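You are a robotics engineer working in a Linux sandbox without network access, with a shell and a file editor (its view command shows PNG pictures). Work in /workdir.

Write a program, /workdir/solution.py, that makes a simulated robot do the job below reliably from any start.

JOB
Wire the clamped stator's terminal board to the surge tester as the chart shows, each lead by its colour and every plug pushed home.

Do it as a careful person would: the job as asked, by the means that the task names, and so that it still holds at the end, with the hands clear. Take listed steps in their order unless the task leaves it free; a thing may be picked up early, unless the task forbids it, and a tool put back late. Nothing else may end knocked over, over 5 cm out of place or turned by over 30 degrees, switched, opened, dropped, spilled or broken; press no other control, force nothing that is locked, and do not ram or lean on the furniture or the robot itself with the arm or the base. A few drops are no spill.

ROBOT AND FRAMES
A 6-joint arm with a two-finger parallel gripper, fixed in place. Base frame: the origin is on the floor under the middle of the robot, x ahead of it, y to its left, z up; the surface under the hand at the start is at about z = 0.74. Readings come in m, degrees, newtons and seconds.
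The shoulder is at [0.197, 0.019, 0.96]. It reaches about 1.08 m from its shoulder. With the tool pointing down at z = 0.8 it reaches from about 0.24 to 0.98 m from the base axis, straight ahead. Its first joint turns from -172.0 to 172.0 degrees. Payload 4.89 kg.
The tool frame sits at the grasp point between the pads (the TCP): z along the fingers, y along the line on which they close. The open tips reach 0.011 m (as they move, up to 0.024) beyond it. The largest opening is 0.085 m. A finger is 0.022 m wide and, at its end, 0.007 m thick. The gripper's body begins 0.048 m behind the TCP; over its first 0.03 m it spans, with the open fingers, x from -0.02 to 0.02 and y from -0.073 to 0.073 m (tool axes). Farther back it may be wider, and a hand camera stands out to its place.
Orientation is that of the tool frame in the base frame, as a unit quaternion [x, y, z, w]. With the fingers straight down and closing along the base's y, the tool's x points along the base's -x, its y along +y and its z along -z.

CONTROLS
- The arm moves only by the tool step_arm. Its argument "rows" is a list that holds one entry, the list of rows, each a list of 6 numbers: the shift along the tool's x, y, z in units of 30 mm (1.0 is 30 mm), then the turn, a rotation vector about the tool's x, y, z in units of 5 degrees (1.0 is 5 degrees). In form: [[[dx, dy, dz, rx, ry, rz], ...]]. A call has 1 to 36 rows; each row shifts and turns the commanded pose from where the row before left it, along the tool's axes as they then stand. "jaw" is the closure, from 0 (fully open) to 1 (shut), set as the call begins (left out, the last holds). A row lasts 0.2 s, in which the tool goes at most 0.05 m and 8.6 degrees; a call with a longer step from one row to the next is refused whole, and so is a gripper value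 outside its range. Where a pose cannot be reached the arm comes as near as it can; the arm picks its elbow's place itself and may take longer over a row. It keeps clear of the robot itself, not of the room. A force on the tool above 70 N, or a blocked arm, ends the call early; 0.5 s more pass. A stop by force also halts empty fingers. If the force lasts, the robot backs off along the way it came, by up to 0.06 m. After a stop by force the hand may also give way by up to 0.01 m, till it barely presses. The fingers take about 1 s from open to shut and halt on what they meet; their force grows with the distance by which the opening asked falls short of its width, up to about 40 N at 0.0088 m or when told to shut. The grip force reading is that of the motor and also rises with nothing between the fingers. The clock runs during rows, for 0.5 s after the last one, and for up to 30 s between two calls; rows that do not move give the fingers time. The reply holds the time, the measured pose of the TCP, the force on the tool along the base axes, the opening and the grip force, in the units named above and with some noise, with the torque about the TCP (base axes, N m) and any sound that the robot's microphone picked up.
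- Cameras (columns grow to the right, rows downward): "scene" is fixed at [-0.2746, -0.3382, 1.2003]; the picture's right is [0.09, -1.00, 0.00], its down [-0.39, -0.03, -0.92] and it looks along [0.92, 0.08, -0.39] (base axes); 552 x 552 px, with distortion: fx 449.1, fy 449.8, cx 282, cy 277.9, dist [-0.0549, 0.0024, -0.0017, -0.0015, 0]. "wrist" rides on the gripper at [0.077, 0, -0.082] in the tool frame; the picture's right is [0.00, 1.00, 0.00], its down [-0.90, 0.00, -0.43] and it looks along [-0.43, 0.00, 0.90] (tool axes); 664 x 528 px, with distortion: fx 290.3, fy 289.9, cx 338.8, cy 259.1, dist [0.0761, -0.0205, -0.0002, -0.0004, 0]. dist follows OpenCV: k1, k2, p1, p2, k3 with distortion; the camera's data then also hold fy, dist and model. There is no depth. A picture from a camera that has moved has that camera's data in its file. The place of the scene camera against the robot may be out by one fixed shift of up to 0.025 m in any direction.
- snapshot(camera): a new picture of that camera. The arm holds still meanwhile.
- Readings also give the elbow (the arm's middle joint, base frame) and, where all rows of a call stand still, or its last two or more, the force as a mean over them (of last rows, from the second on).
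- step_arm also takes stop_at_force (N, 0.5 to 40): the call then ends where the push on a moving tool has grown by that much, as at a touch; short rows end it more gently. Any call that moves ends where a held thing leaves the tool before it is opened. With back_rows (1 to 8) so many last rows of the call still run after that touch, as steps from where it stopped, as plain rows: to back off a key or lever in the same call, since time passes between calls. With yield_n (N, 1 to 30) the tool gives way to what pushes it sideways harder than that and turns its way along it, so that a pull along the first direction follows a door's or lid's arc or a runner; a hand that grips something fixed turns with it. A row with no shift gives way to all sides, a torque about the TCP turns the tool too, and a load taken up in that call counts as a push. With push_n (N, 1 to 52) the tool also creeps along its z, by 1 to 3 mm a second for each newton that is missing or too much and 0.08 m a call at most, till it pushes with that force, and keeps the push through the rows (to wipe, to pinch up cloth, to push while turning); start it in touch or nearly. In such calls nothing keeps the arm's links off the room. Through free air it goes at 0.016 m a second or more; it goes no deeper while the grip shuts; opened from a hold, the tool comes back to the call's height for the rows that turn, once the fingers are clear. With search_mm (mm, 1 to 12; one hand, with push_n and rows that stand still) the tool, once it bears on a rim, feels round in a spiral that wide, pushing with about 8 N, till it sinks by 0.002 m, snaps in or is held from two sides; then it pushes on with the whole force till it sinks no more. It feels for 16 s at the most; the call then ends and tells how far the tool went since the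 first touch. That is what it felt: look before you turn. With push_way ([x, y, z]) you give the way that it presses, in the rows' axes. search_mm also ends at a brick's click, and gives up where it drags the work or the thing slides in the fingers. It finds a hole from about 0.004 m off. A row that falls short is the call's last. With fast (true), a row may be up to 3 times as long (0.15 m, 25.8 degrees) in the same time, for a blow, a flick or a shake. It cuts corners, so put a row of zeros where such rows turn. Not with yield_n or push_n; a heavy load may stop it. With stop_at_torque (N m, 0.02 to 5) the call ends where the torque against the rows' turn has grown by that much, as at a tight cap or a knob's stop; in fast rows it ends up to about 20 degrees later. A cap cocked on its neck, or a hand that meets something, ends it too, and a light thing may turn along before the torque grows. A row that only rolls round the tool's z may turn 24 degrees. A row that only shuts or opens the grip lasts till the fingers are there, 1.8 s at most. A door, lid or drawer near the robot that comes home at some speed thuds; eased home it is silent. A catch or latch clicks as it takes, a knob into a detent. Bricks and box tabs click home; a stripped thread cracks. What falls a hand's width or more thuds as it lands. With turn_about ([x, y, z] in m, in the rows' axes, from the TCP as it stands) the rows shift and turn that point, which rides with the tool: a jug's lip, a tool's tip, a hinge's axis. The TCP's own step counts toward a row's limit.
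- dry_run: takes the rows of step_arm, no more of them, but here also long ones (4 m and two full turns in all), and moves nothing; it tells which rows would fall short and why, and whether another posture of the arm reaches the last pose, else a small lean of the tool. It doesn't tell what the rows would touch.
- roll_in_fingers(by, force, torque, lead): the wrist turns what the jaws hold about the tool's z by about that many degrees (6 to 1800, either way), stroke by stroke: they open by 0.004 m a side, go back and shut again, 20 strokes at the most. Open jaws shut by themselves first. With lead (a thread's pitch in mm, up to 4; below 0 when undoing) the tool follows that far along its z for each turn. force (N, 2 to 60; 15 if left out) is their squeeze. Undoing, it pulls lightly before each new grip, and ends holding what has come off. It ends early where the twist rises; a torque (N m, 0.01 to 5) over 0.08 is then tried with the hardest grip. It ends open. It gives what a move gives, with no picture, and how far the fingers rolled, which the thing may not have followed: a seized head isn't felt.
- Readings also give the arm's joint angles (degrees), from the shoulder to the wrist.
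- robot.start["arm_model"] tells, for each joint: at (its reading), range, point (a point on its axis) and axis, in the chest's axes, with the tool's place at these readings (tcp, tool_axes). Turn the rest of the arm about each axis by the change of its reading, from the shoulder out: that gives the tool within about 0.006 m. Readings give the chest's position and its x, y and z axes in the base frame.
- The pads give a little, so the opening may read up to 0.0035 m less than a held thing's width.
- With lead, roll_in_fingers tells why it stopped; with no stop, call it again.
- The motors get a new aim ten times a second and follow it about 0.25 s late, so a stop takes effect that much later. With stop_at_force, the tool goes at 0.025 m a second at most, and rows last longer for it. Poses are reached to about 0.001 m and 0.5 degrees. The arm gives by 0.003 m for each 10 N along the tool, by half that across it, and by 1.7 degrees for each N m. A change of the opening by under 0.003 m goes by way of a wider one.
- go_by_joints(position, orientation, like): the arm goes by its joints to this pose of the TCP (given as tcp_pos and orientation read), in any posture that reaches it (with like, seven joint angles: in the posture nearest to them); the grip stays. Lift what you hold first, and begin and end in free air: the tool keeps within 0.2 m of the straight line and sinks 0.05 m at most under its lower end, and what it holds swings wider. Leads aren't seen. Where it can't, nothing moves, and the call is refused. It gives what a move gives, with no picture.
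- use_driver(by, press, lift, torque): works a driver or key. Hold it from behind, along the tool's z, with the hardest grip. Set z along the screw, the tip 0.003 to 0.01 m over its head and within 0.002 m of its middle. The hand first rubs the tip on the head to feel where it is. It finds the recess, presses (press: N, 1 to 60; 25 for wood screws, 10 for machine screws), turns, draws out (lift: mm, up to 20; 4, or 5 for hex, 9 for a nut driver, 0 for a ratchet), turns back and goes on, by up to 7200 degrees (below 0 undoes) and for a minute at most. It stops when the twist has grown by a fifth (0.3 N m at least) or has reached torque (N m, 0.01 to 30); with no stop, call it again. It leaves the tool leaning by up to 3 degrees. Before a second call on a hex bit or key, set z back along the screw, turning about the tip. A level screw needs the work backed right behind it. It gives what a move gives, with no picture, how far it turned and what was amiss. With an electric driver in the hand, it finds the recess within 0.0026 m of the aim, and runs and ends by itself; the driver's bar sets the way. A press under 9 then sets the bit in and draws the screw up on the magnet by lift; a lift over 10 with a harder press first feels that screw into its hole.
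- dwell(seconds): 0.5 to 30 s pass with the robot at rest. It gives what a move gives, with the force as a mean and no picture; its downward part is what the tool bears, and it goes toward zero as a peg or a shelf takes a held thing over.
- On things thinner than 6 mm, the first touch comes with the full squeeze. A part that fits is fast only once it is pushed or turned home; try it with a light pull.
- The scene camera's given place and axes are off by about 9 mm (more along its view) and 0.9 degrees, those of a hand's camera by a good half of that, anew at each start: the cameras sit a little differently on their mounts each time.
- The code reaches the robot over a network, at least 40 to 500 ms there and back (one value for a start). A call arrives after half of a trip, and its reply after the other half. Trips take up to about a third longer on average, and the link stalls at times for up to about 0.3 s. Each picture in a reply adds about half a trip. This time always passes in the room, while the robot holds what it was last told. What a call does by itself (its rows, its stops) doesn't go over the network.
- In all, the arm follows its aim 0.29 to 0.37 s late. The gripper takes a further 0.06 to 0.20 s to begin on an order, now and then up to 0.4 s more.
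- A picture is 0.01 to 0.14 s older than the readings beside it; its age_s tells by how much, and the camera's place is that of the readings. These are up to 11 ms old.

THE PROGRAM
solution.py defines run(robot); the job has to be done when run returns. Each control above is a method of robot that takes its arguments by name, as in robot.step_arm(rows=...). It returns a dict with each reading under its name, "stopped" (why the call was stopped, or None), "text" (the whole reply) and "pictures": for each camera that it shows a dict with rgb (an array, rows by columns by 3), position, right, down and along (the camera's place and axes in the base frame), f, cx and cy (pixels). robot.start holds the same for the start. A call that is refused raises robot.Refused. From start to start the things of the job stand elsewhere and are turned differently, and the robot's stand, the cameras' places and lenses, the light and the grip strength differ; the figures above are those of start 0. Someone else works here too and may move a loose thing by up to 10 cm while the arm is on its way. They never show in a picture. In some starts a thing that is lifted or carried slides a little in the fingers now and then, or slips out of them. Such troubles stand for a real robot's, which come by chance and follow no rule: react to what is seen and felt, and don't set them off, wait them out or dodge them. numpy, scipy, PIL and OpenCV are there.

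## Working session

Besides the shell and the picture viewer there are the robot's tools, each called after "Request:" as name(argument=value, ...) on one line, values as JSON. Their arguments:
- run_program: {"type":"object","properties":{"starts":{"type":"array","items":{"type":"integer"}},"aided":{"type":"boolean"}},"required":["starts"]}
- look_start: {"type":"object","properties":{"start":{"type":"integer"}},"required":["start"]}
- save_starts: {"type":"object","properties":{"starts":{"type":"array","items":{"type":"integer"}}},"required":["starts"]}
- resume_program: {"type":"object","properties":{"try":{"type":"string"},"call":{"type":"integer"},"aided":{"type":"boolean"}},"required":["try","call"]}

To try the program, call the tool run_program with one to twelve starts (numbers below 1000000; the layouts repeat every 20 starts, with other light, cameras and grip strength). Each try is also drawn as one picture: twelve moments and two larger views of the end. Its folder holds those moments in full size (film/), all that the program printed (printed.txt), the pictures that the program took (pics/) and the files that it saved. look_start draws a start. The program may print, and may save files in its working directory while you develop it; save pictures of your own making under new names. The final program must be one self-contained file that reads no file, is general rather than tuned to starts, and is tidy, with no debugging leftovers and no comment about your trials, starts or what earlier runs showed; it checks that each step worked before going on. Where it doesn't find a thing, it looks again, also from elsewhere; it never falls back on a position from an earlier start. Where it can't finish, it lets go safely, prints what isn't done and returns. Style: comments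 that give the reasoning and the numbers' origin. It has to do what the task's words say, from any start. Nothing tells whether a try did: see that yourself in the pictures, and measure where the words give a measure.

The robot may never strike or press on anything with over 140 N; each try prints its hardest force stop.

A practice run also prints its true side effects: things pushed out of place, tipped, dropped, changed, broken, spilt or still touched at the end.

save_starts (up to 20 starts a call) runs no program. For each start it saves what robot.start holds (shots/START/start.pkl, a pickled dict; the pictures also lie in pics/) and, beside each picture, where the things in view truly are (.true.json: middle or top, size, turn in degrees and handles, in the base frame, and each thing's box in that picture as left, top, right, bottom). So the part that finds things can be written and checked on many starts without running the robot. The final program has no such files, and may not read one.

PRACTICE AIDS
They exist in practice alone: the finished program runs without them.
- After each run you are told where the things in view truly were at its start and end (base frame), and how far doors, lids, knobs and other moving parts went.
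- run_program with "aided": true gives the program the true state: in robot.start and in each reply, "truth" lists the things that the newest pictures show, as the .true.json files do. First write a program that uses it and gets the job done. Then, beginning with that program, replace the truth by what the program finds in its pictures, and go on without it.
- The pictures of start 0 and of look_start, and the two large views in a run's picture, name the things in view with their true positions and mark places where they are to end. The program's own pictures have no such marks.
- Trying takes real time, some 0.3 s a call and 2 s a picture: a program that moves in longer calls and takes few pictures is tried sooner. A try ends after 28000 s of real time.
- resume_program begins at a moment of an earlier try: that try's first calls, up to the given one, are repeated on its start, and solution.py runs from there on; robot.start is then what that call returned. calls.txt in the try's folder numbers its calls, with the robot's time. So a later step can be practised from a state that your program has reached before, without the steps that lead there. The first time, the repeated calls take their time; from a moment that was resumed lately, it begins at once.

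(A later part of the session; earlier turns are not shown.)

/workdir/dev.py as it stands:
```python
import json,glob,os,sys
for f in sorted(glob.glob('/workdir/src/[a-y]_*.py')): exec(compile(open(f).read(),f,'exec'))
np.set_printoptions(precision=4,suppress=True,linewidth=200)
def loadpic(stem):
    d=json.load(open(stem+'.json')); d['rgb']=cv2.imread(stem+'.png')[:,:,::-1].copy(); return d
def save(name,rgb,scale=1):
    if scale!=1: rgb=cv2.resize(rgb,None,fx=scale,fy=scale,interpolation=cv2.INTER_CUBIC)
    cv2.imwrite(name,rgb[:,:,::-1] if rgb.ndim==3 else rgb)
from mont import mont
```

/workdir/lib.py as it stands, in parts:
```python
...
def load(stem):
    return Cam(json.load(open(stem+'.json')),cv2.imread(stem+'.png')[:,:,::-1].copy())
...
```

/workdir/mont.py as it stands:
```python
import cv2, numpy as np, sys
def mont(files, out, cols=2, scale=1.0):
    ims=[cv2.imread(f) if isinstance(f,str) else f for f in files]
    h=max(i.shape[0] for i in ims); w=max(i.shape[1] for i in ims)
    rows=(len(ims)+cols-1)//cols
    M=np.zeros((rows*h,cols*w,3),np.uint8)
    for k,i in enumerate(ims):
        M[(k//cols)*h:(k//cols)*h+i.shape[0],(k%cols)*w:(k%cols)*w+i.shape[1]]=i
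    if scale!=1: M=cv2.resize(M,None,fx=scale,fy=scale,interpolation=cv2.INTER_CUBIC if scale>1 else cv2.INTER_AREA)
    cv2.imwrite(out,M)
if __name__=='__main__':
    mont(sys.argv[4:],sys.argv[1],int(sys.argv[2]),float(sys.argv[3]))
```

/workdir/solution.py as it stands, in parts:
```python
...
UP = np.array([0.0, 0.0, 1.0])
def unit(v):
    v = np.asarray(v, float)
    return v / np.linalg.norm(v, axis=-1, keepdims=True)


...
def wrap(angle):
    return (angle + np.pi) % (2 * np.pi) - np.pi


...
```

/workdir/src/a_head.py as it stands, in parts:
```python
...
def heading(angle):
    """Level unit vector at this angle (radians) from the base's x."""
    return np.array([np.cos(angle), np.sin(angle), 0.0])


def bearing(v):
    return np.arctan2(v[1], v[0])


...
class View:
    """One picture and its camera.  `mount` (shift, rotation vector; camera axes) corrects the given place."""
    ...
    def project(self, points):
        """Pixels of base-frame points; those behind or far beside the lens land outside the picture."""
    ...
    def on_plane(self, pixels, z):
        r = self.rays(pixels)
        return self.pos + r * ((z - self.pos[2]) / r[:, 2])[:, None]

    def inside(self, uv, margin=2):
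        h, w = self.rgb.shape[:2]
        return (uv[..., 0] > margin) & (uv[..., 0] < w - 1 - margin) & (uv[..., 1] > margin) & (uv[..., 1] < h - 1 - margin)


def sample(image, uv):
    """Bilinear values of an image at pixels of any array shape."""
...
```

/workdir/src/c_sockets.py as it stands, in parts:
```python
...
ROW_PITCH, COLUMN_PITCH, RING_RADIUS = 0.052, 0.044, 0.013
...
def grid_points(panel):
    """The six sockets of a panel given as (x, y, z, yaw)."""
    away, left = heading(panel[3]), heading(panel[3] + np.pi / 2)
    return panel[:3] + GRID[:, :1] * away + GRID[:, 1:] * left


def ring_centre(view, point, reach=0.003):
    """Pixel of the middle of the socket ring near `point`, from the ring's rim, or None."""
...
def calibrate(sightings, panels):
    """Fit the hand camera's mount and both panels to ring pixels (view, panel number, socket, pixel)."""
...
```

View /workdir/v/a.png

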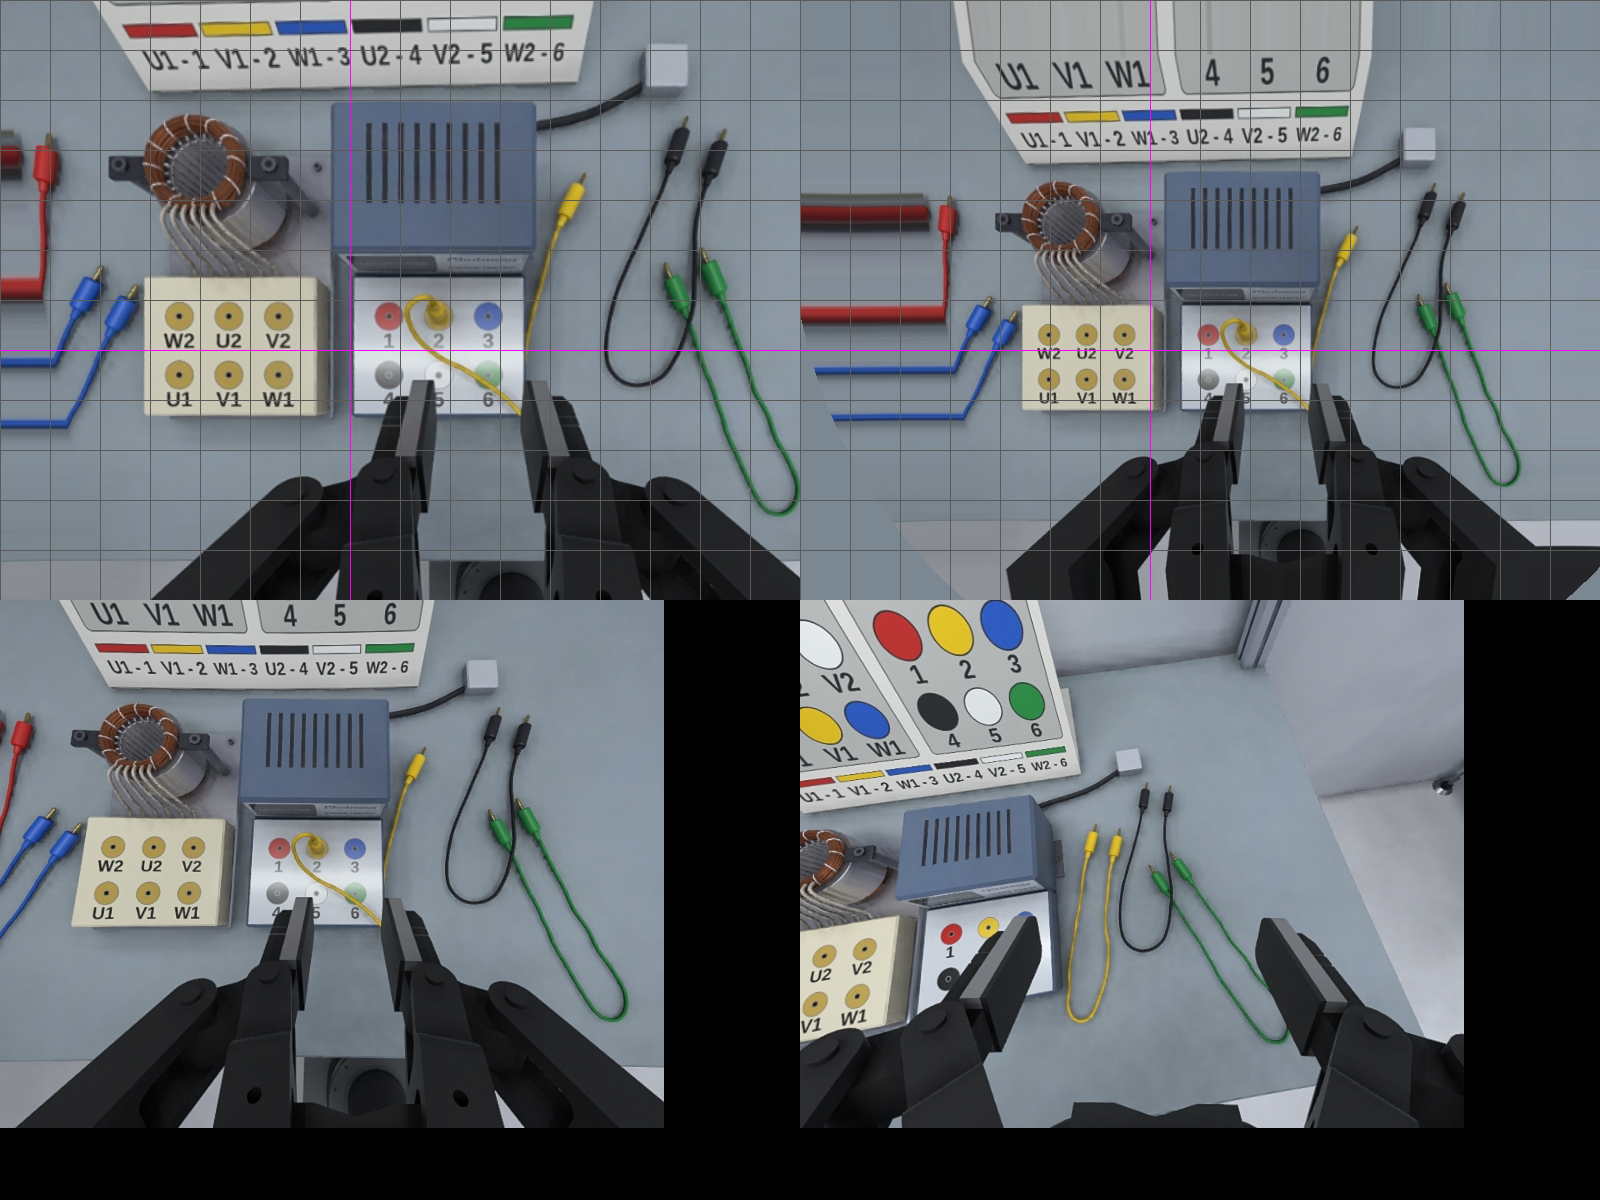

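```bash
cd /workdir; cat >> src/c_sockets.py <<'E'


def disc_kernel(inner, outer, cell):
    n = int(outer / cell) + 1
    r = np.hypot(*np.mgrid[-n:n + 1, -n:n + 1]) * cell
    kernel = ((r >= inner) & (r <= outer)).astype(np.float32)
    return kernel / kernel.sum()


def find_panels(view, z, base):
    """Stator board and tester as (x, y, z, yaw), each None if unseen: two-by-three grids of discs at height z."""
    cell = 0.002
    xs, ys = np.arange(-0.7, 1.0, cell), np.arange(-1.0, 1.0, cell)
    plane = np.dstack([*np.meshgrid(xs, ys, indexing="ij"), np.full((len(xs), len(ys)), z)])
    uv = view.project(plane)
    top = np.log(sample(view.rgb.astype(np.float32), uv) + 12)
    # Colour counts double against brightness, since glare and shade change the brightness most.
    top += top - top.mean(2, keepdims=True)
    disc, around = disc_kernel(0.004, 0.010, cell), disc_kernel(0.015, 0.018, cell)
    mean = cv2.filter2D(top, -1, disc)
    spread = np.sqrt(np.maximum(cv2.filter2D(top * top, -1, disc) - mean * mean, 0).sum(2))
    response = (np.linalg.norm(mean - cv2.filter2D(top, -1, around), axis=2) - 1.5 * spread) * view.inside(uv, 8)
    peaks = (response > 0.08) & (response == cv2.dilate(response, np.ones((11, 11))))
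    spots, tints = plane[peaks][:, :2], mean[peaks]
    tints -= tints.mean(1, keepdims=True)
    found = {"board": [], "tester": []}
    gaps = np.linalg.norm(spots[:, None] - spots[None], axis=2)
    for i, j in zip(*np.nonzero(np.abs(gaps / (2 * COLUMN_PITCH) - 1) < 0.07)):
        yaw = bearing(spots[i] - spots[j]) - np.pi / 2
        # The labels are printed for a reader on the robot's side of the bench.
        if heading(yaw)[:2] @ (spots[i] - base[:2]) < 0:
            continue
        for row in (-0.5, 0.5):
            panel = np.r_[(spots[i] + spots[j]) / 2 + heading(yaw)[:2] * row * ROW_PITCH, z, yaw]
            offsets = np.linalg.norm(grid_points(panel)[:, None, :2] - spots[None], axis=2)
            hit = offsets.min(1) < 0.005
            if hit.sum() < 5:
                continue
            colours = tints[offsets.argmin(1)[hit]]
            if colours.std(0).max() > 0.45:
                found["tester"].append((hit.sum() - 100 * offsets.min(1)[hit].mean(), panel))
            elif np.median(colours[:, 0] - colours[:, 2]) > 0.4:   # six brass rings
                found["board"].append((hit.sum() - 100 * offsets.min(1)[hit].mean(), panel))
    return [max(found[k], key=lambda f: f[0])[1] if found[k] else None for k in ("board", "tester")]
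E
python3 - <<'E'
from dev import *
import pickle,time
for s in range(20):
    d=pickle.load(open(f'shots/{s}/start.pkl','rb'))
    t=time.time()
    out=[]
    for c in ('wrist','scene'):
        out+=[None if p is None else (round(float(np.hypot(p[0]-.06,p[1])),3),round(float(np.degrees(np.arctan2(p[1],p[0]-.06)))),round(float(np.degrees(p[3])))) for p in find_panels(View(d['pictures'][c]),0.783,np.array([0.06,0]))]
    print(s,out,round(time.time()-t,2), np.degrees(bearing(np.array(d['tcp_pos'])-[.06,0,0])).round(), np.degrees(bearing(View(d['pictures']['scene']).on_plane([[276,300]],0.76)[0]-[.06,0,0])).round())
E
```

```text
0 [None, (0.552, -35, -45), (0.657, -17, -44), (0.597, -33, -45)] 2.64 -67.0 -23.0
1 [None, (0.597, -21, -46), (0.697, -6, -45), (0.595, -20, -46)] 1.97 -44.0 -21.0
2 [(0.64, 35, 3), None, (0.638, 29, 0), (0.572, 13, 0)] 2.49 72.0 21.0
3 [None, (0.561, -30, -45), (0.613, -19, -42), None] 2.36 -39.0 -25.0
4 [(0.666, -10, -46), (0.579, -26, -44), (0.685, -8, -45), (0.591, -23, -46)] 2.06 -1.0 -19.0
5 [(0.685, -16, -46), (0.617, -31, -44), (0.683, -18, -45), (0.622, -34, -44)] 2.11 -6.0 -31.0
6 [None, None, (0.6, -20, -44), (0.548, -38, -45)] 2.59 -60.0 -20.0
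7 [(0.631, -7, -45), None, (0.596, -10, -45), (0.517, -26, -45)] 1.67 38.0 -6.0
8 [None, (0.531, -24, -45), (0.63, -11, -45), (0.547, -29, -46)] 1.82 -28.0 -16.0
9 [(0.507, -18, -45), (0.454, -40, -47), None, (0.464, -43, -45)] 2.12 -22.0 -22.0
10 [(0.559, -9, -45), (0.473, -28, -45), (0.548, -11, -44), (0.471, -31, -43)] 2.94 -49.0 -23.0
11 [(0.602, -11, -45), (0.521, -29, -45), (0.601, -10, -45), (0.516, -27, -45)] 2.46 -56.0 -22.0
12 [(0.59, -10, -46), None, (0.603, -13, -44), (0.531, -32, -44)] 2.5 18.0 -31.0
13 [None, (0.837, 5, 69), (0.468, 36, -1), None] 2.41 -4.0 8.0
14 [(0.609, 52, 0), (0.479, 38, 1), (0.641, 53, 0), (0.511, 41, 0)] 3.26 35.0 49.0
15 [(0.697, -7, -45), (0.599, -21, -46), (0.718, -4, -45), (0.614, -16, -44)] 1.81 -4.0 -21.0
16 [(0.561, -37, -45), (0.566, -56, -45), (0.574, -36, -47), (0.569, -53, -47)] 2.16 -52.0 -42.0
17 [None, (0.469, -74, -89), (0.551, -53, -90), (0.466, -71, -90)] 2.58 -89.0 -75.0
18 [(0.521, -13, -45), (0.77, -32, -39), (0.533, -13, -47), (0.84, -30, 46)] 2.7 -24.0 -25.0
19 [(0.662, -10, -45), (0.576, -25, -45), (0.657, -9, -44), (0.572, -24, -44)] 2.0 4.0 -20.0
```

```bash
cd /workdir; cat > src/b_arm.py <<'E'

# ---------------------------------------------------------------- the arm

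class Trouble(Exception):
    """A step did not work; the text says what was seen or felt."""


def tool_axes(yaw, tilt, roll):
    """Tool axes (columns) with the fingers leaning out along `yaw` by `tilt` from straight down (radians).

    With roll 0 the hand camera hangs below the leaning hand, with roll pi it rides on top."""
    return (Rot.from_euler("ZY", [yaw, np.pi - tilt]) * Rot.from_euler("z", roll)).as_matrix()


class Kinematics:
    """The arm's joints in closed form, with link sizes from robot.start["arm_model"].

    Only one posture is used: elbow up, wrist turned over.  In it the wrist housings stand above a hand that
    leans outward, well clear of the bench, and the last joint is in mid range when the camera is on top."""

    def __init__(self, start):
        model = start["arm_model"]
        point, axis = np.array(model["point"]), np.array(model["axis"])
        side = axis[1]
        self.base = point[0] + np.array(start["chest position"])
        self.upper, self.fore = (np.linalg.norm(np.cross(v, side)) for v in (point[3] - point[1], point[4] - point[3]))
        self.offset = (point[5] - point[0]) @ side
        self.wrist = (point[5] - point[6]) @ axis[5]
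        self.tool = (np.array(model["tcp"]) - point[5]) @ axis[6]
        # 3 degrees off every end stop; the elbow stays bent and the wrist off its singular pose.
        self.limits = np.radians(np.array(model["range"])[[0, 1, 3, 4, 5, 6]] + [3, -3])
        self.limits[2, 0] = np.radians(12)
        self.limits[4] = np.radians([-160, -20])

    def joints(self, pos, R):
        """Joint angles for many poses at once; nan where a pose is out of reach."""
        pos, R = np.atleast_2d(pos), np.reshape(R, (-1, 3, 3))
        z = R[:, :, 2]
        d = pos - self.tool * z - self.base
        with np.errstate(invalid="ignore"):
            q1 = np.arctan2(d[:, 1], d[:, 0]) - np.arcsin(self.offset / np.hypot(d[:, 0], d[:, 1]))
            out = np.c_[np.cos(q1), np.sin(q1), 0 * q1]
            side = np.cross(UP, out)
            link = unit(np.cross(side, z))
            pitch = np.arctan2(-link[:, 2], (link * out).sum(1)) % (2 * np.pi)
            q5 = wrap(np.arctan2(-(z * side).sum(1), (z * np.cross(side, link)).sum(1)) + np.pi / 2)
            q6 = np.arctan2((R[:, :, 1] * link).sum(1), -(R[:, :, 0] * link).sum(1))
            d = d - self.wrist * link
            a, b = (d * out).sum(1), d[:, 2]
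            q3 = np.arccos((a * a + b * b - self.upper ** 2 - self.fore ** 2) / (2 * self.upper * self.fore))
            q2 = np.arctan2(a, b) - np.arctan2(self.fore * np.sin(q3), self.upper + self.fore * np.cos(q3))
        return np.c_[q1, q2, q3, q2 + q3 - pitch, q5, q6]

    def within(self, q):
        return ((q > self.limits[:, 0]) & (q < self.limits[:, 1])).all(-1)

    def forward(self, q):
        """Tool places, tool axes and points along the forearm and wrist for rows of joint angles."""
        q1, q2, q3, q4, q5, q6 = np.atleast_2d(q).T[:, :, None]
        out = np.c_[np.cos(q1), np.sin(q1), 0 * q1]
        side = np.cross(UP, out)
        elbow = self.base + self.upper * (out * np.sin(q2) + UP * np.cos(q2))
        first = elbow + self.fore * (out * np.sin(q2 + q3) + UP * np.cos(q2 + q3))
        link = out * np.cos(q2 + q3 - q4) - UP * np.sin(q2 + q3 - q4)
        second = first + self.offset * side + self.wrist * link
        z = np.cross(side, link) * np.sin(q5) + side * np.cos(q5)
        x = -link * np.cos(q6) - np.cross(z, link) * np.sin(q6)
        links = np.stack([(elbow + first) / 2, first, first + self.offset * side, second], 1)
        return second + self.tool * z, np.stack([x, np.cross(z, x), z], 2), links


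def hand_balls(opening):
    """The hand as balls (x, y, z, radius) in the tool frame, from the gripper's data and its outline in the scene picture."""
    half = opening / 2
    balls = [(0, 0, z, 0.039) for z in (-0.125, -0.16, -0.2)] + [(0.083, 0, -0.096, 0.021), (0, 0, -0.068, 0.02)]
    for s in (-1, 1):
        balls += [(x, s * (half + 0.0035), z, 0.0035) for x in (-0.0075, 0.0075) for z in (0.0205, 0.005)]
        balls += [(x, s * (half + 0.014), -0.018, 0.009) for x in (-0.006, 0.006)]
        balls += [(0, s * (half * 0.6 + 0.032), -0.042, 0.016), (0, s * 0.052, -0.075, 0.018), (0, s * 0.025, -0.075, 0.02)]
        balls += [(-0.045, s * 0.008, z, 0.013) for z in (-0.095, -0.115)]
    return np.array(balls)


def between(a, b):
    """Poses at most 1 cm and 3 degrees apart on the straight way from pose a to pose b."""
    turn = Rot.from_matrix(a[1].T @ b[1]).as_rotvec()
    n = int(max(np.linalg.norm(b[0] - a[0]) / 0.01, np.linalg.norm(turn) / np.radians(3))) + 1
    return [(a[0] + (b[0] - a[0]) * f, a[1] @ Rot.from_rotvec(turn * f).as_matrix()) for f in np.arange(1, n + 1) / n]


class Arm:
    """Moves the tool along paths of poses (place, axes) and keeps the newest reading."""

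    def __init__(self, robot):
        self.robot, self.kin = robot, Kinematics(robot.start)
        self.mount = np.zeros(6)
        self.take(robot.start)
        self.aim = self.pose

    def take(self, reading):
        self.reading = reading
        self.pose = (np.array(reading["tcp_pos"], float), Rot.from_quat(reading["orientation"]).as_matrix())
        self.width = reading["width"]
        self.force = np.array(reading.get("mean force", reading["wrist_force"]), float)
        self.text = reading["text"]

    def look(self):
        return View(self.robot.snapshot(camera="wrist")["pictures"]["wrist"], self.mount)

    def send(self, rows, **options):
        self.take(self.robot.step_arm(rows=[[[float(v) for v in row] for row in rows]], **options))
        return bool(self.reading["stopped"]) or "out of reach" in self.text

    def follow(self, path, step=0.042, settle=1, opening=None, **options):
        """Run through the poses, `step` metres a row.  Returns whether the arm got to the end."""
        path = [self.aim] + list(path)
        places = np.array([p for p, _ in path])
        turns = Rot.from_matrix(np.array([R for _, R in path]))
        effort = np.maximum(np.linalg.norm(np.diff(places, axis=0), axis=1) / step,
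                            (turns[:-1].inv() * turns[1:]).magnitude() / np.radians(8))
        marks = np.r_[0, np.cumsum(effort + 1e-9)]
        # A short last row lets the lagging arm catch up.
        stops = np.linspace(0, marks[-1], int(np.ceil(marks[-1])) + 1)[1:]
        if len(stops) > 2:
            stops = np.r_[stops[:-1], marks[-1] - 0.3, marks[-1]]
        rows, (here, axes) = [], self.aim
        for stop in stops:
            k = min(np.searchsorted(marks, stop), len(marks) - 1) - 1
            f = (stop - marks[k]) / (marks[k + 1] - marks[k])
            place = places[k] + (places[k + 1] - places[k]) * f
            new = (turns[k] * Rot.from_rotvec((turns[k].inv() * turns[k + 1]).as_rotvec() * f)).as_matrix()
            rows.append(np.r_[axes.T @ (place - here) / 0.03, np.degrees(Rot.from_matrix(axes.T @ new).as_rotvec()) / 5])
            here, axes = place, new
        rows += [np.zeros(6)] * settle
        if opening is not None:
            options["jaw"] = 1 - opening / 0.085
        for part in np.array_split(rows, -(-len(rows) // 36)):
            if self.send(part, **options):
                self.aim = self.pose
                return False
        self.aim = path[-1]
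        return True

    def go(self, place, axes=None, **options):
        return self.follow(between(self.aim, (place, self.aim[1] if axes is None else axes)), **options)

    def trim(self):
        """At rest in free air, take the measured pose as the one that the next rows start from."""
        self.aim = self.pose

    def grip(self, opening):
        self.send([np.zeros(6)], jaw=1 - opening / 0.085)

    def go_by_joints(self, place, axes):
        like = np.insert(np.degrees(self.kin.joints(place, axes)[0]), 2, 0)
        self.take(self.robot.go_by_joints(position=place.tolist(), orientation=Rot.from_matrix(axes).as_quat().tolist(),
                                          like=like.tolist()))
        self.aim = self.pose
E
python3 - <<'E'
s=open('/workdir/src/c_sockets.py').read()
s=s.replace('''    """Stator board and tester as (x, y, z, yaw), each None if unseen: two-by-three grids of discs at height z."""''','''    """Likely places (x, y, z, yaw) of the stator board and of the tester, best first: grids of six discs at height z."""''')
s=s.replace('''    return [max(found[k], key=lambda f: f[0])[1] if found[k] else None for k in ("board", "tester")]
''','''    return [[panel for _, panel in sorted(found[k], key=lambda f: -f[0])] for k in ("board", "tester")]


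def side_by_side(boards, testers):
    """The first board and tester that face the same way within a lead's span of each other, or None."""
    for board in boards:
        for tester in testers:
            apart = board[:3] - tester[:3]
            if abs(wrap(board[3] - tester[3])) < 0.2 and abs(apart @ heading(board[3])) < 0.04 and 0.14 < np.linalg.norm(apart) < 0.3:
                return [board, tester]
    return None
''')
open('/workdir/src/c_sockets.py','w').write(s)
E
cat > src/d_bench.py <<'E'

# ---------------------------------------------------------------- the bench

PANEL_HEIGHT = 0.0427   # of both socket panels over the table, by triangulation and by touch


class Bench:
    """The fixed things, in a frame between the two panels: u away from the reader, v to the left, h over the table."""

    def __init__(self, panels):
        self.sockets = np.vstack([grid_points(p) for p in panels])
        self.yaw = bearing(heading(panels[0][3]) + heading(panels[1][3]))
        self.away, self.left = heading(self.yaw), heading(self.yaw + np.pi / 2)
        self.table = self.sockets[:, 2].mean() - PANEL_HEIGHT
        self.origin = np.r_[self.sockets[:, :2].mean(0), self.table]
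        self.frame = np.array([self.away, self.left, UP])
        (bu, bv, _), (tu, tv, _) = (self.local(p[:3]) for p in panels)
        # Outlines (u from, u to, v from, v to, top) as triangulated from the hand camera, in metres from each panel.
        self.boxes = np.array([
            (bu - 0.062, bu + 0.062, bv - 0.079, bv + 0.079, PANEL_HEIGHT),   # terminal board
            (bu - 0.070, bu + 0.200, bv - 0.086, bv + 0.086, 0.007),          # its base plate
            (bu + 0.060, bu + 0.180, bv - 0.048, bv + 0.048, 0.098),          # stator and its tails
            (bu + 0.115, bu + 0.150, bv - 0.075, bv + 0.075, 0.090),          # clamps
            (tu - 0.062, tu + 0.062, tv - 0.079, tv + 0.079, PANEL_HEIGHT),   # tester's panel
            (tu + 0.060, tu + 0.182, tv - 0.079, tv + 0.079, 0.093),          # tester's housing
            *[(0.245 + 0.5 * h, 0.5, -0.25, 0.23, h + 0.06) for h in np.arange(0, 0.3, 0.06)]])   # leaning chart

    def local(self, points):
        return (np.asarray(points) - self.origin) @ self.frame.T

    def at(self, u, v, h=0.0):
        return self.origin + np.array([u, v, h]) @ self.frame

    def room(self, points, boxes=None):
        """Distance from points to the nearest fixed thing on the table."""
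        boxes = self.boxes if boxes is None else boxes
        p = self.local(points)[..., None, :]
        du = np.maximum(boxes[:, 0] - p[..., 0], p[..., 0] - boxes[:, 1])
        dv = np.maximum(boxes[:, 2] - p[..., 1], p[..., 1] - boxes[:, 3])
        gaps = np.stack([du, dv, p[..., 2] - boxes[:, 4]], -1)
        return (np.linalg.norm(np.maximum(gaps, 0), axis=-1) + np.minimum(gaps.max(-1), 0)).min(-1)
E
cat > src/w_job.py <<'E'

# ---------------------------------------------------------------- the job

CAMERA = np.array([0.077, 0.0, -0.082])
SIGHT = unit([-0.24, 0.0, 0.97])   # in tool axes: the middle of that part of the picture which the fingers leave free


class Job:
    def __init__(self, robot):
        self.robot, self.arm = robot, Arm(robot)
        self.kin = self.arm.kin
        self.bench = None

    # ------------------------------------------------------------ getting about

    def clearance(self, path, opening=0.03):
        """For each pose the gap between hand or arm and the fixed things; -1 where the arm cannot take the pose."""
        places, axes = np.array([p for p, _ in path]), np.array([R for _, R in path])
        q = self.kin.joints(places, axes)
        good = self.kin.within(q)
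        if self.bench is None:
            return np.where(good, 1.0, -1.0)
        balls = hand_balls(opening)
        points = np.concatenate([places[:, None] + np.einsum("nij,kj->nki", axes, balls[:, :3]),
                                 self.kin.forward(np.nan_to_num(q))[2]], 1)
        radii = np.r_[balls[:, 3], [0.065] * 4]
        # A finger tip may come right down to the table; the bench's things are kept at a distance by the callers.
        gap = np.minimum(self.bench.room(points), points[..., 2] - self.bench.table + 0.01) - radii
        return np.where(good, gap.min(1), -1.0)

    def swing(self, a, b):
        """Poses from a to b with every joint turning evenly, which keeps them all within their ranges."""
        qa, qb = self.kin.joints(*a)[0], self.kin.joints(*b)[0]
        if np.isnan(qa + qb).any():
            return between(a, b)
        n = int(np.abs(qb - qa).max() / np.radians(2)) + 2
        places, axes, _ = self.kin.forward(np.linspace(qa, qb, n)[1:-1])
        return list(zip(places, axes)) + [b]

    def raised(self, pose, z):
        """The pose lifted to height z, drawn in towards the shoulder as far as the arm's reach asks."""
        place = np.r_[pose[0][:2], max(z, pose[0][2])]
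        inward = heading(bearing(self.kin.base - place))
        for back in np.arange(0, 0.2, 0.01):
            if self.kin.within(self.kin.joints(place + inward * back, pose[1]))[0]:
                return place + inward * back, pose[1]
        return pose

    def travel(self, goal, opening=None, settle=2):
        """Take the empty hand to a pose, over the top of the leads that stand in the sockets."""
        start = self.arm.aim
        table = self.bench.table if self.bench else 0.74
        for height in (0.19, 0.25, 0.32):
            a, b = self.raised(start, table + height), self.raised(goal, table + height)
            over = self.swing(a, b)
            if min(p[2] for p, _ in over) > table + 0.15 and self.clearance(over, 0.085).min() > 0.02:
                break
        if not self.arm.follow(between(start, a) + over + between(b, goal), opening=opening, settle=settle):
            raise Trouble(f"the arm was stopped on its way: {self.arm.reading['stopped'] or 'out of reach'}")
        self.arm.trim()

    def viewpoint(self, target, distance, yaw=None, lean=0.25, roll=0.0):
        """The free pose nearest to one that looks at the target along `yaw`, `lean` from straight down."""
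        radial = bearing(target - self.kin.base)
        yaw = radial if yaw is None else yaw
        poses, costs = [], []
        for turn in np.radians([0, -15, 15, -30, 30, -50, 50, -75, 75]):
            for more in np.radians(np.arange(0, 50, 6)):
                sight = heading(yaw + turn) * np.sin(lean + more) - UP * np.cos(lean + more)
                axes = Rot.from_rotvec(sight * roll).as_matrix() @ tool_axes(yaw + turn, lean + more + np.arcsin(-SIGHT[0]), np.pi)
                poses.append((target - sight * distance - axes @ CAMERA, axes))
                costs.append(more + 0.5 * abs(turn))
        costs = np.where(self.clearance(poses, 0.085) > 0.03, costs, np.inf)
        if np.isinf(costs.min()):
            raise Trouble("no pose to look from")
        return poses[costs.argmin()]

    def look_at(self, target, distance, **how):
        self.travel(self.viewpoint(target, distance, **how), opening=0.085)
        return self.arm.look()

    # ------------------------------------------------------------ survey

    def survey(self):
        """Find both panels, then fit them and the hand camera's mount to views from several sides."""
        start, base, z = self.robot.start, self.kin.base, 0.74 + PANEL_HEIGHT
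        guesses = []
        for name in ("scene", "wrist"):
            boards, testers = find_panels(View(start["pictures"][name]), z, base)
            pair = side_by_side(boards, testers)
            if pair:
                guesses.insert(0, (pair[0][:3] + pair[1][:3]) / 2)
            guesses += [b[:3] for b in boards[:1]]
        own = bearing(self.arm.pose[0] - base)
        sweep = [np.r_[base[:2], z] + 0.55 * heading(np.clip(own + a, -2.4, 2.4)) for a in (0, 0.6, -0.6, 1.2, -1.2)]
        first = (guesses + sweep)[0]
        # The wrist is turned over high above the table and near the base, where nothing stands.
        self.arm.go_by_joints(np.r_[base[:2], 1.13] + 0.42 * heading(bearing(first - base)), tool_axes(bearing(first - base), 0.8, np.pi))
        for guess in guesses[:1] + sweep:
            view = self.look_at(guess, 0.40)
            panels = side_by_side(*find_panels(view, z, base))
            if panels:
                break
        else:
            raise Trouble("the terminal board and the tester were not found")
        self.bench = bench = Bench(panels)
        views = [view]
        for v, distance, turn, lean, roll in ((0.03, 0.24, -0.5, 0.3, -0.9), (-0.03, 0.24, 0.5, 0.3, 0.9), (0, 0.22, 0, 0.75, 0)):
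            views.append(self.look_at(bench.at(0, v, PANEL_HEIGHT), distance, yaw=bench.yaw + turn, lean=lean, roll=roll))
        for reach in (0.006, 0.003, 0.002):
            sightings = [(view, p, i, ring_centre(view, point, reach))
                         for view in views for p in (0, 1) for i, point in enumerate(grid_points(panels[p]))]
            sightings = [s for s in sightings if s[3] is not None]
            self.arm.mount, panels, miss = calibrate(sightings, panels)
        self.bench = Bench(panels)
        note("survey", len(sightings), miss, self.arm.mount, panels)
        return views
E
cat > devwrap.py <<'E'

# ---- development wrapper
import json as _json, pickle as _pickle
np.set_printoptions(precision=4, suppress=True, linewidth=220)
_SKIP=('time_s','tcp_pos','orientation','wrist_force','wrist_torque','width','gripper_force','joint angles','elbow','chest position','chest axes',"joints allow a turn about the tool's z of",'truth','mean force')
class _Spy:
    def __init__(s,robot):
        s._r=robot; s.start=robot.start; s.Refused=robot.Refused; s.n=0; s.pics=0; s.last=robot.start; s.truth=robot.start.get('truth')
        s.f=open('log.jsonl','w')
    def __getattr__(s,name):
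        fn=getattr(s._r,name)
        def call(**kw):
            r=fn(**kw); s.n+=1
            rec={k:v for k,v in r.items() if k not in('pictures','text')}
            rec['call']=s.n; rec['name']=name; rec['kw']={k:v for k,v in kw.items() if k!='rows'}
            if 'rows' in kw: rec['nrows']=len(kw['rows'][0])
            if r.get('truth') is not None: s.truth=r['truth']
            if name=='snapshot':
                s.pics+=1; rec['pic']=s.pics; rec['position']=list(r['pictures'][kw['camera']]['position'])
            elif 'tcp_pos' in r:
                s.last=r
                extra=[l for l in r['text'].split('\n') if l.split(':')[0] not in _SKIP]
                rec['extra']=extra
                if extra or r['stopped']: print(f'   [{s.n}] t={r["time_s"]}',r['stopped'],extra)
            s.f.write(_json.dumps(rec,default=lambda o:np.asarray(o).tolist())+'\n'); s.f.flush()
            return r
        return call
_SPY=None
def note(*a):
    print(f'[{_SPY.n} p{_SPY.pics} t{_SPY.last["time_s"]}]',*[round(float(x),4) if isinstance(x,(float,np.floating)) else x for x in a])
_run=run
def run(robot):
    global _SPY
    _SPY=_Spy(robot)
    _run(_SPY)
E
cat > exp3.py <<'E'
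def run(robot):
    J=Job(robot); J.survey(); b=J.bench
    J.look_at(b.at(0.28,0,0.12),0.38,yaw=b.yaw,lean=0.9)
    J.look_at(b.at(0.05,0.33),0.33,yaw=b.yaw)
    J.look_at(b.at(0.05,-0.33),0.33,yaw=b.yaw)
E
cat > build.sh <<'E'
#!/bin/bash
# build.sh [experiment]: development build of solution.py
cd /workdir
if [ -n "$1" ]; then cat src/[a-y]_*.py $1 devwrap.py > solution.py; else cat src/[a-z]_*.py devwrap.py > solution.py; fi
python3 -m py_compile solution.py
E
chmod +x build.sh; ./build.sh exp3.py
python3 - <<'E'
from dev import *
import pickle
d=pickle.load(open('shots/0/start.pkl','rb'))
K=Kinematics(d)
p=np.array([0.5171, -0.3319, 0.8534]);R=Rot.from_quat([0.206, 0.931, -0.065, 0.293]).as_matrix()
q=K.joints(p,R);print(np.degrees(q));f=K.forward(q);print(f[0]-p,f[1]-R)
print(tool_axes(np.radians(-25),np.radians(35),0)-R)
E
```

```text
[[-57.6865  25.7357 102.0703 -21.7395 -71.9742 152.2113]]
[[-0.  0.  0.]] [[[-0. -0.  0.]
  [ 0.  0.  0.]
  [ 0.  0.  0.]]]
[[ 0.0008  0.0006  0.0007]
 [ 0.0005 -0.0003 -0.0005]
 [-0.0008  0.0003  0.0006]]
```

Request:
run_program(starts=[1,14,17,9,15,3], aided=true)

```text
start 1: the program ran to its end; ended at 31 s after 15 calls; force stops 0; side effects: none; picture: runs/006_start1/film.png
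truly, at the start (base frame, m): red test lead middle [0.848, 0.123, 0.743]; red plug middle [0.965, 0.046, 0.747], turned -131.0 degrees; red plug middle [0.94, 0.017, 0.747], turned -131.0 degrees; yellow test lead middle [0.477, -0.312, 0.743]; yellow plug middle [0.595, -0.388, 0.747], turned -131.0 degrees; yellow plug middle [0.57, -0.417, 0.747], turned -131.0 degrees; blue test lead middle [0.874, 0.012, 0.743]; blue plug middle [0.992, -0.064, 0.747], turned -131.0 degrees; blue plug middle [0.967, -0.093, 0.747], turned -131.0 degrees; black test lead middle [0.389, -0.41, 0.746]; black plug middle [0.446, -0.537, 0.748], turned 19.0 degrees; black plug middle [0.398, -0.547, 0.748], turned 2.0 degrees; white test lead middle [1.034, 0.107, 0.743]; white plug middle [1.117, -0.006, 0.747], turned -152.0 degrees; white plug middle [1.083, -0.024, 0.747], turned -152.0 degrees; green test lead middle [0.372, -0.436, 0.747]
truly, at the end (base frame, m): red test lead middle [0.848, 0.123, 0.743]; red plug middle [0.965, 0.046, 0.747], turned -131.0 degrees; red plug middle [0.94, 0.017, 0.747], turned -131.0 degrees; yellow test lead middle [0.477, -0.312, 0.743]; yellow plug middle [0.595, -0.388, 0.747], turned -131.0 degrees; yellow plug middle [0.57, -0.417, 0.747], turned -131.0 degrees; blue test lead middle [0.874, 0.012, 0.743]; blue plug middle [0.992, -0.064, 0.747], turned -131.0 degrees; blue plug middle [0.967, -0.093, 0.747], turned -131.0 degrees; black test lead middle [0.389, -0.41, 0.746]; black plug middle [0.446, -0.537, 0.748], turned 19.0 degrees; black plug middle [0.398, -0.547, 0.748], turned 2.0 degrees; white test lead middle [1.034, 0.107, 0.743]; white plug middle [1.117, -0.006, 0.747], turned -152.0 degrees; white plug middle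 [1.083, -0.024, 0.747], turned -152.0 degrees; green test lead middle [0.372, -0.436, 0.747]
[9 p4 t18.0] survey 48 0.0786 [ 0.0001  0.0005  0.0074 -0.0082  0.0056 -0.0023] [array([ 0.7511, -0.0835,  0.7806, -0.7899]), array([ 0.6191, -0.2145,  0.7805, -0.7897])]

start 14: the program ran to its end; ended at 30 s after 15 calls; force stops 0; side effects: none; picture: runs/006_start14/film.png
truly, at the start (base frame, m): red test lead middle [0.351, 0.711, 0.746]; red plug middle [0.491, 0.734, 0.747], turned -86.0 degrees; red plug middle [0.487, 0.692, 0.748], turned -88.0 degrees; yellow test lead middle [0.334, 0.176, 0.743]; yellow plug middle [0.474, 0.177, 0.747], turned -97.0 degrees; yellow plug middle [0.469, 0.139, 0.747], turned -97.0 degrees; blue test lead middle [0.377, 0.66, 0.745]; blue plug middle [0.515, 0.644, 0.747], turned -101.0 degrees; blue plug middle [0.507, 0.611, 0.747], turned -103.0 degrees; black test lead middle [0.353, 0.024, 0.744]; black plug middle [0.48, -0.035, 0.748], turned -124.0 degrees; black plug middle [0.459, -0.068, 0.748], turned -123.0 degrees; white test lead middle [0.407, 0.752, 0.744]; white plug middle [0.507, 0.85, 0.747], turned -55.0 degrees; white plug middle [0.531, 0.821, 0.747], turned -53.0 degrees; green test lead middle [0.391, -0.021, 0.744]
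truly, at the end (base frame, m): red test lead middle [0.351, 0.711, 0.746]; red plug middle [0.491, 0.734, 0.747], turned -86.0 degrees; red plug middle [0.487, 0.692, 0.748], turned -88.0 degrees; yellow test lead middle [0.334, 0.176, 0.743]; yellow plug middle [0.474, 0.177, 0.747], turned -97.0 degrees; yellow plug middle [0.469, 0.139, 0.747], turned -97.0 degrees; blue test lead middle [0.377, 0.66, 0.745]; blue plug middle [0.515, 0.644, 0.747], turned -101.0 degrees; blue plug middle [0.507, 0.611, 0.747], turned -103.0 degrees; black test lead middle [0.353, 0.024, 0.744]; black plug middle [0.48, -0.035, 0.748], turned -124.0 degrees; black plug middle [0.459, -0.068, 0.748], turned -123.0 degrees; white test lead middle [0.407, 0.752, 0.744]; white plug middle [0.507, 0.85, 0.747], turned -55.0 degrees; white plug middle [0.531, 0.821, 0.747], turned -53.0 degrees; green test lead middle [0.391, -0.021, 0.744]
[9 p4 t18.0] survey 47 0.1031 [-0.006  -0.0005  0.0028 -0.0033  0.0028  0.0111] [array([ 0.4411,  0.4726,  0.7808, -0.005 ]), array([ 0.4402,  0.2866,  0.7807, -0.0044])]

start 17: the program crashed; ended at 31 s after 14 calls; force stops 0; side effects: none; picture: runs/006_start17/film.png
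truly, at the start (base frame, m): red test lead middle [0.658, -0.42, 0.743]; red plug middle [0.68, -0.558, 0.747], turned -178.0 degrees; red plug middle [0.642, -0.559, 0.747], turned -178.0 degrees; yellow test lead middle [0.146, -0.359, 0.743]; yellow plug middle [0.099, -0.493, 0.747], turned 144.0 degrees; yellow plug middle [0.067, -0.471, 0.747], turned 144.0 degrees; blue test lead middle [0.609, -0.316, 0.743]; blue plug middle [0.604, -0.456, 0.747], turned 170.0 degrees; blue plug middle [0.566, -0.45, 0.747], turned 170.0 degrees; black test lead middle [-0.069, -0.452, 0.743]; black plug middle [-0.067, -0.592, 0.747], turned 173.0 degrees; black plug middle [-0.105, -0.588, 0.747], turned 173.0 degrees; white test lead middle [0.768, -0.45, 0.743]; white plug middle [0.788, -0.589, 0.747], turned -179.0 degrees; white plug middle [0.75, -0.589, 0.747], turned -179.0 degrees; green test lead middle [0.038, -0.465, 0.743]
truly, at the end (base frame, m): red test lead middle [0.658, -0.42, 0.743]; yellow test lead middle [0.146, -0.359, 0.743]; yellow plug middle [0.099, -0.493, 0.747], turned 144.0 degrees; yellow plug middle [0.067, -0.471, 0.747], turned 144.0 degrees; blue test lead middle [0.609, -0.316, 0.743]; blue plug middle [0.566, -0.45, 0.747], turned 170.0 degrees; black test lead middle [-0.069, -0.452, 0.743]; black plug middle [-0.067, -0.592, 0.747], turned 173.0 degrees; black plug middle [-0.105, -0.588, 0.747], turned 173.0 degrees; green test lead middle [0.038, -0.465, 0.743]; green plug middle [0.095, -0.596, 0.747], turned -179.0 degrees; green plug middle [0.056, -0.597, 0.747], turned -179.0 degrees
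[9 p4 t18.8] survey 44 0.1506 [ 0.0033 -0.0011 -0.0121 -0.0074 -0.004   0.0091] [array([ 0.4227, -0.4398,  0.7804, -1.5775]), array([ 0.2367, -0.4386,  0.7802, -1.578 ])]
   [14] t=31.0 None ["out of reach, approached as far as the arm can: row 17 (row 17: the arm would meet the robot's body; short by 0.004 m and 0.0 degrees)"]
Traceback (most recent call last):
  File "solution.py", line 544, in run
    _run(_SPY)
    ~~~~^^^^^^
  File "solution.py", line 509, in run
    J.look_at(b.at(0.05,-0.33),0.33,yaw=b.yaw)
    ~~~~~~~~~^^^^^^^^^^^^^^^^^^^^^^^^^^^^^^^^^
  File "solution.py", line 466, in look_at
    self.travel(self.viewpoint(target, distance, **how), opening=0.085)
    ~~~~~~~~~~~^^^^^^^^^^^^^^^^^^^^^^^^^^^^^^^^^^^^^^^^^^^^^^^^^^^^^^^^
  File "solution.py", line 446, in travel
    raise Trouble(f"the arm was stopped on its way: {self.arm.reading['stopped'] or 'out of reach'}")
<run_path>.Trouble: the arm was stopped on its way: out of reach

start 9: the program crashed; ended at 18 s after 8 calls; force stops 0; side effects: none; picture: runs/006_start9/film.png
truly, at the start (base frame, m): red test lead middle [0.684, 0.123, 0.743]; red plug middle [0.734, -0.008, 0.747], turned -167.0 degrees; red plug middle [0.697, -0.017, 0.747], turned -167.0 degrees; yellow test lead middle [0.225, -0.298, 0.743]; yellow plug middle [0.333, -0.387, 0.747], turned -137.0 degrees; yellow plug middle [0.305, -0.413, 0.747], turned -137.0 degrees; blue test lead middle [0.624, -0.029, 0.743]; blue plug middle [0.723, -0.128, 0.747], turned -143.0 degrees; blue plug middle [0.692, -0.151, 0.747], turned -143.0 degrees; black test lead middle [0.072, -0.533, 0.743]; black plug middle [0.211, -0.551, 0.747], turned -105.0 degrees; black plug middle [0.201, -0.588, 0.747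], turned -105.0 degrees; white test lead middle [0.825, 0.178, 0.743]; white plug middle [0.873, 0.046, 0.747], turned -168.0 degrees; white plug middle [0.836, 0.038, 0.747], turned -168.0 degrees; green test lead middle [0.122, -0.363, 0.743]
truly, at the end (base frame, m): red test lead middle [0.684, 0.123, 0.743]; red plug middle [0.734, -0.008, 0.747], turned -167.0 degrees; red plug middle [0.697, -0.017, 0.747], turned -167.0 degrees; yellow test lead middle [0.225, -0.298, 0.743]; yellow plug middle [0.333, -0.387, 0.747], turned -137.0 degrees; yellow plug middle [0.305, -0.413, 0.747], turned -137.0 degrees; blue test lead middle [0.624, -0.029, 0.743]; blue plug middle [0.723, -0.128, 0.747], turned -143.0 degrees; blue plug middle [0.692, -0.151, 0.747], turned -143.0 degrees; black test lead middle [0.072, -0.533, 0.743]; black plug middle [0.211, -0.551, 0.747], turned -105.0 degrees; black plug middle [0.201, -0.588, 0.747], turned -105.0 degrees; white test lead middle [0.825, 0.178, 0.743]; white plug middle [0.873, 0.046, 0.747], turned -168.0 degrees; white plug middle [0.836, 0.038, 0.747], turned -168.0 degrees; green test lead middle [0.122, -0.363, 0.743]
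   [8] t=18.2 None ["out of reach, approached as far as the arm can: row 7 (row 7: the arm would meet the robot's body; short by 0.007 m and 0.0 degrees)"]
Traceback (most recent call last):
  File "solution.py", line 544, in run
    _run(_SPY)
    ~~~~^^^^^^
  File "solution.py", line 506, in run
    J=Job(robot); J.survey(); b=J.bench
                  ~~~~~~~~^^
  File "solution.py", line 496, in survey
    views.append(self.look_at(bench.at(0, v, PANEL_HEIGHT), distance, yaw=bench.yaw + turn, lean=lean, roll=roll))
                 ~~~~~~~~~~~~^^^^^^^^^^^^^^^^^^^^^^^^^^^^^^^^^^^^^^^^^^^^^^^^^^^^^^^^^^^^^^^^^^^^^^^^^^^^^^^^^^^^
  File "solution.py", line 466, in look_at
    self.travel(self.viewpoint(target, distance, **how), opening=0.085)
    ~~~~~~~~~~~^^^^^^^^^^^^^^^^^^^^^^^^^^^^^^^^^^^^^^^^^^^^^^^^^^^^^^^^
  File "solution.py", line 446, in travel
    raise Trouble(f"the arm was stopped on its way: {self.arm.reading['stopped'] or 'out of reach'}")
<run_path>.Trouble: the arm was stopped on its way: out of reach

start 15: the program ran to its end; ended at 32 s after 15 calls; force stops 0; side effects: none; picture: runs/006_start15/film.png
truly, at the start (base frame, m): red test lead middle [0.903, 0.065, 0.743]; red plug middle [1.022, -0.009, 0.747], turned -130.0 degrees; red plug middle [0.997, -0.038, 0.747], turned -130.0 degrees; yellow test lead middle [0.489, -0.211, 0.743]; yellow plug middle [0.547, -0.34, 0.747], turned -160.0 degrees; yellow plug middle [0.51, -0.347, 0.747], turned -164.0 degrees; blue test lead middle [0.867, -0.02, 0.743]; blue plug middle [0.98, -0.099, 0.747], turned -127.0 degrees; blue plug middle [0.957, -0.129, 0.747], turned -127.0 degrees; black test lead middle [0.233, -0.399, 0.743]; black plug middle [0.37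, -0.427, 0.747], turned -110.0 degrees; black plug middle [0.357, -0.463, 0.747], turned -110.0 degrees; white test lead middle [1.005, 0.05, 0.743]; white plug middle [1.121, -0.029, 0.747], turned -132.0 degrees; white plug middle [1.095, -0.058, 0.747], turned -132.0 degrees; green test lead middle [0.473, -0.32, 0.743]
truly, at the end (base frame, m): red test lead middle [0.903, 0.065, 0.743]; red plug middle [1.022, -0.009, 0.747], turned -130.0 degrees; red plug middle [0.997, -0.038, 0.747], turned -130.0 degrees; yellow test lead middle [0.489, -0.211, 0.743]; yellow plug middle [0.547, -0.34, 0.747], turned -160.0 degrees; yellow plug middle [0.51, -0.347, 0.747], turned -164.0 degrees; blue test lead middle [0.867, -0.02, 0.743]; blue plug middle [0.98, -0.099, 0.747], turned -127.0 degrees; blue plug middle [0.957, -0.129, 0.747], turned -127.0 degrees; black test lead middle [0.233, -0.399, 0.743]; black plug middle [0.37, -0.427, 0.747], turned -110.0 degrees; black plug middle [0.357, -0.463, 0.747], turned -110.0 degrees; white test lead middle [1.005, 0.05, 0.743]; white plug middle [1.121, -0.029, 0.747], turned -132.0 degrees; white plug middle [1.095, -0.058, 0.747], turned -132.0 degrees; green test lead middle [0.473, -0.32, 0.743]
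[9 p4 t18.8] survey 47 0.0752 [0.0002 0.0009 0.0047 0.0029 0.0046 0.0014] [array([ 0.7522, -0.0828,  0.7805, -0.7886]), array([ 0.6203, -0.2138,  0.7804, -0.7886])]

start 3: the program ran to its end; ended at 30 s after 15 calls; force stops 0; side effects: none; picture: runs/006_start3/film.png
truly, at the start (base frame, m): red test lead middle [0.782, 0.053, 0.743]; red plug middle [0.895, -0.032, 0.747], turned -129.0 degrees; red plug middle [0.869, -0.054, 0.747], turned -137.0 degrees; yellow test lead middle [0.445, -0.423, 0.743]; yellow plug middle [0.563, -0.499, 0.747], turned -131.0 degrees; yellow plug middle [0.538, -0.528, 0.747], turned -131.0 degrees; blue test lead middle [0.811, -0.057, 0.743]; blue plug middle [0.92, -0.145, 0.747], turned -135.0 degrees; blue plug middle [0.892, -0.171, 0.747], turned -137.0 degrees; black test lead middle [0.256, -0.549, 0.743]; black plug middle [0.384, -0.608, 0.747], turned -122.0 degrees; black plug middle [0.363, -0.64, 0.747], turned -122.0 degrees; white test lead middle [0.942, 0.161, 0.743]; white plug middle [1.011, 0.039, 0.747], turned -158.0 degrees; white plug middle [0.975, 0.025, 0.747], turned -158.0 degrees; green test lead middle [0.299, -0.383, 0.743]
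truly, at the end (base frame, m): red test lead middle [0.782, 0.053, 0.743]; red plug middle [0.895, -0.032, 0.747], turned -129.0 degrees; red plug middle [0.869, -0.054, 0.747], turned -137.0 degrees; yellow test lead middle [0.445, -0.423, 0.743]; yellow plug middle [0.563, -0.499, 0.747], turned -131.0 degrees; yellow plug middle [0.538, -0.528, 0.747], turned -131.0 degrees; blue test lead middle [0.811, -0.057, 0.743]; blue plug middle [0.92, -0.145, 0.747], turned -135.0 degrees; blue plug middle [0.892, -0.171, 0.747], turned -137.0 degrees; black test lead middle [0.256, -0.549, 0.743]; black plug middle [0.384, -0.608, 0.747], turned -122.0 degrees; black plug middle [0.363, -0.64, 0.747], turned -122.0 degrees; white test lead middle [0.942, 0.161, 0.743]; white plug middle [1.011, 0.039, 0.747], turned -158.0 degrees; white plug middle [0.975, 0.025, 0.747], turned -158.0 degrees; green test lead middle [0.299, -0.383, 0.743]
[9 p4 t18.0] survey 48 0.0662 [-0.0007  0.0018  0.0032 -0.0041 -0.0071 -0.0039] [array([ 0.6808, -0.1538,  0.7806, -0.7858]), array([ 0.5491, -0.2852,  0.7807, -0.7855])]
```

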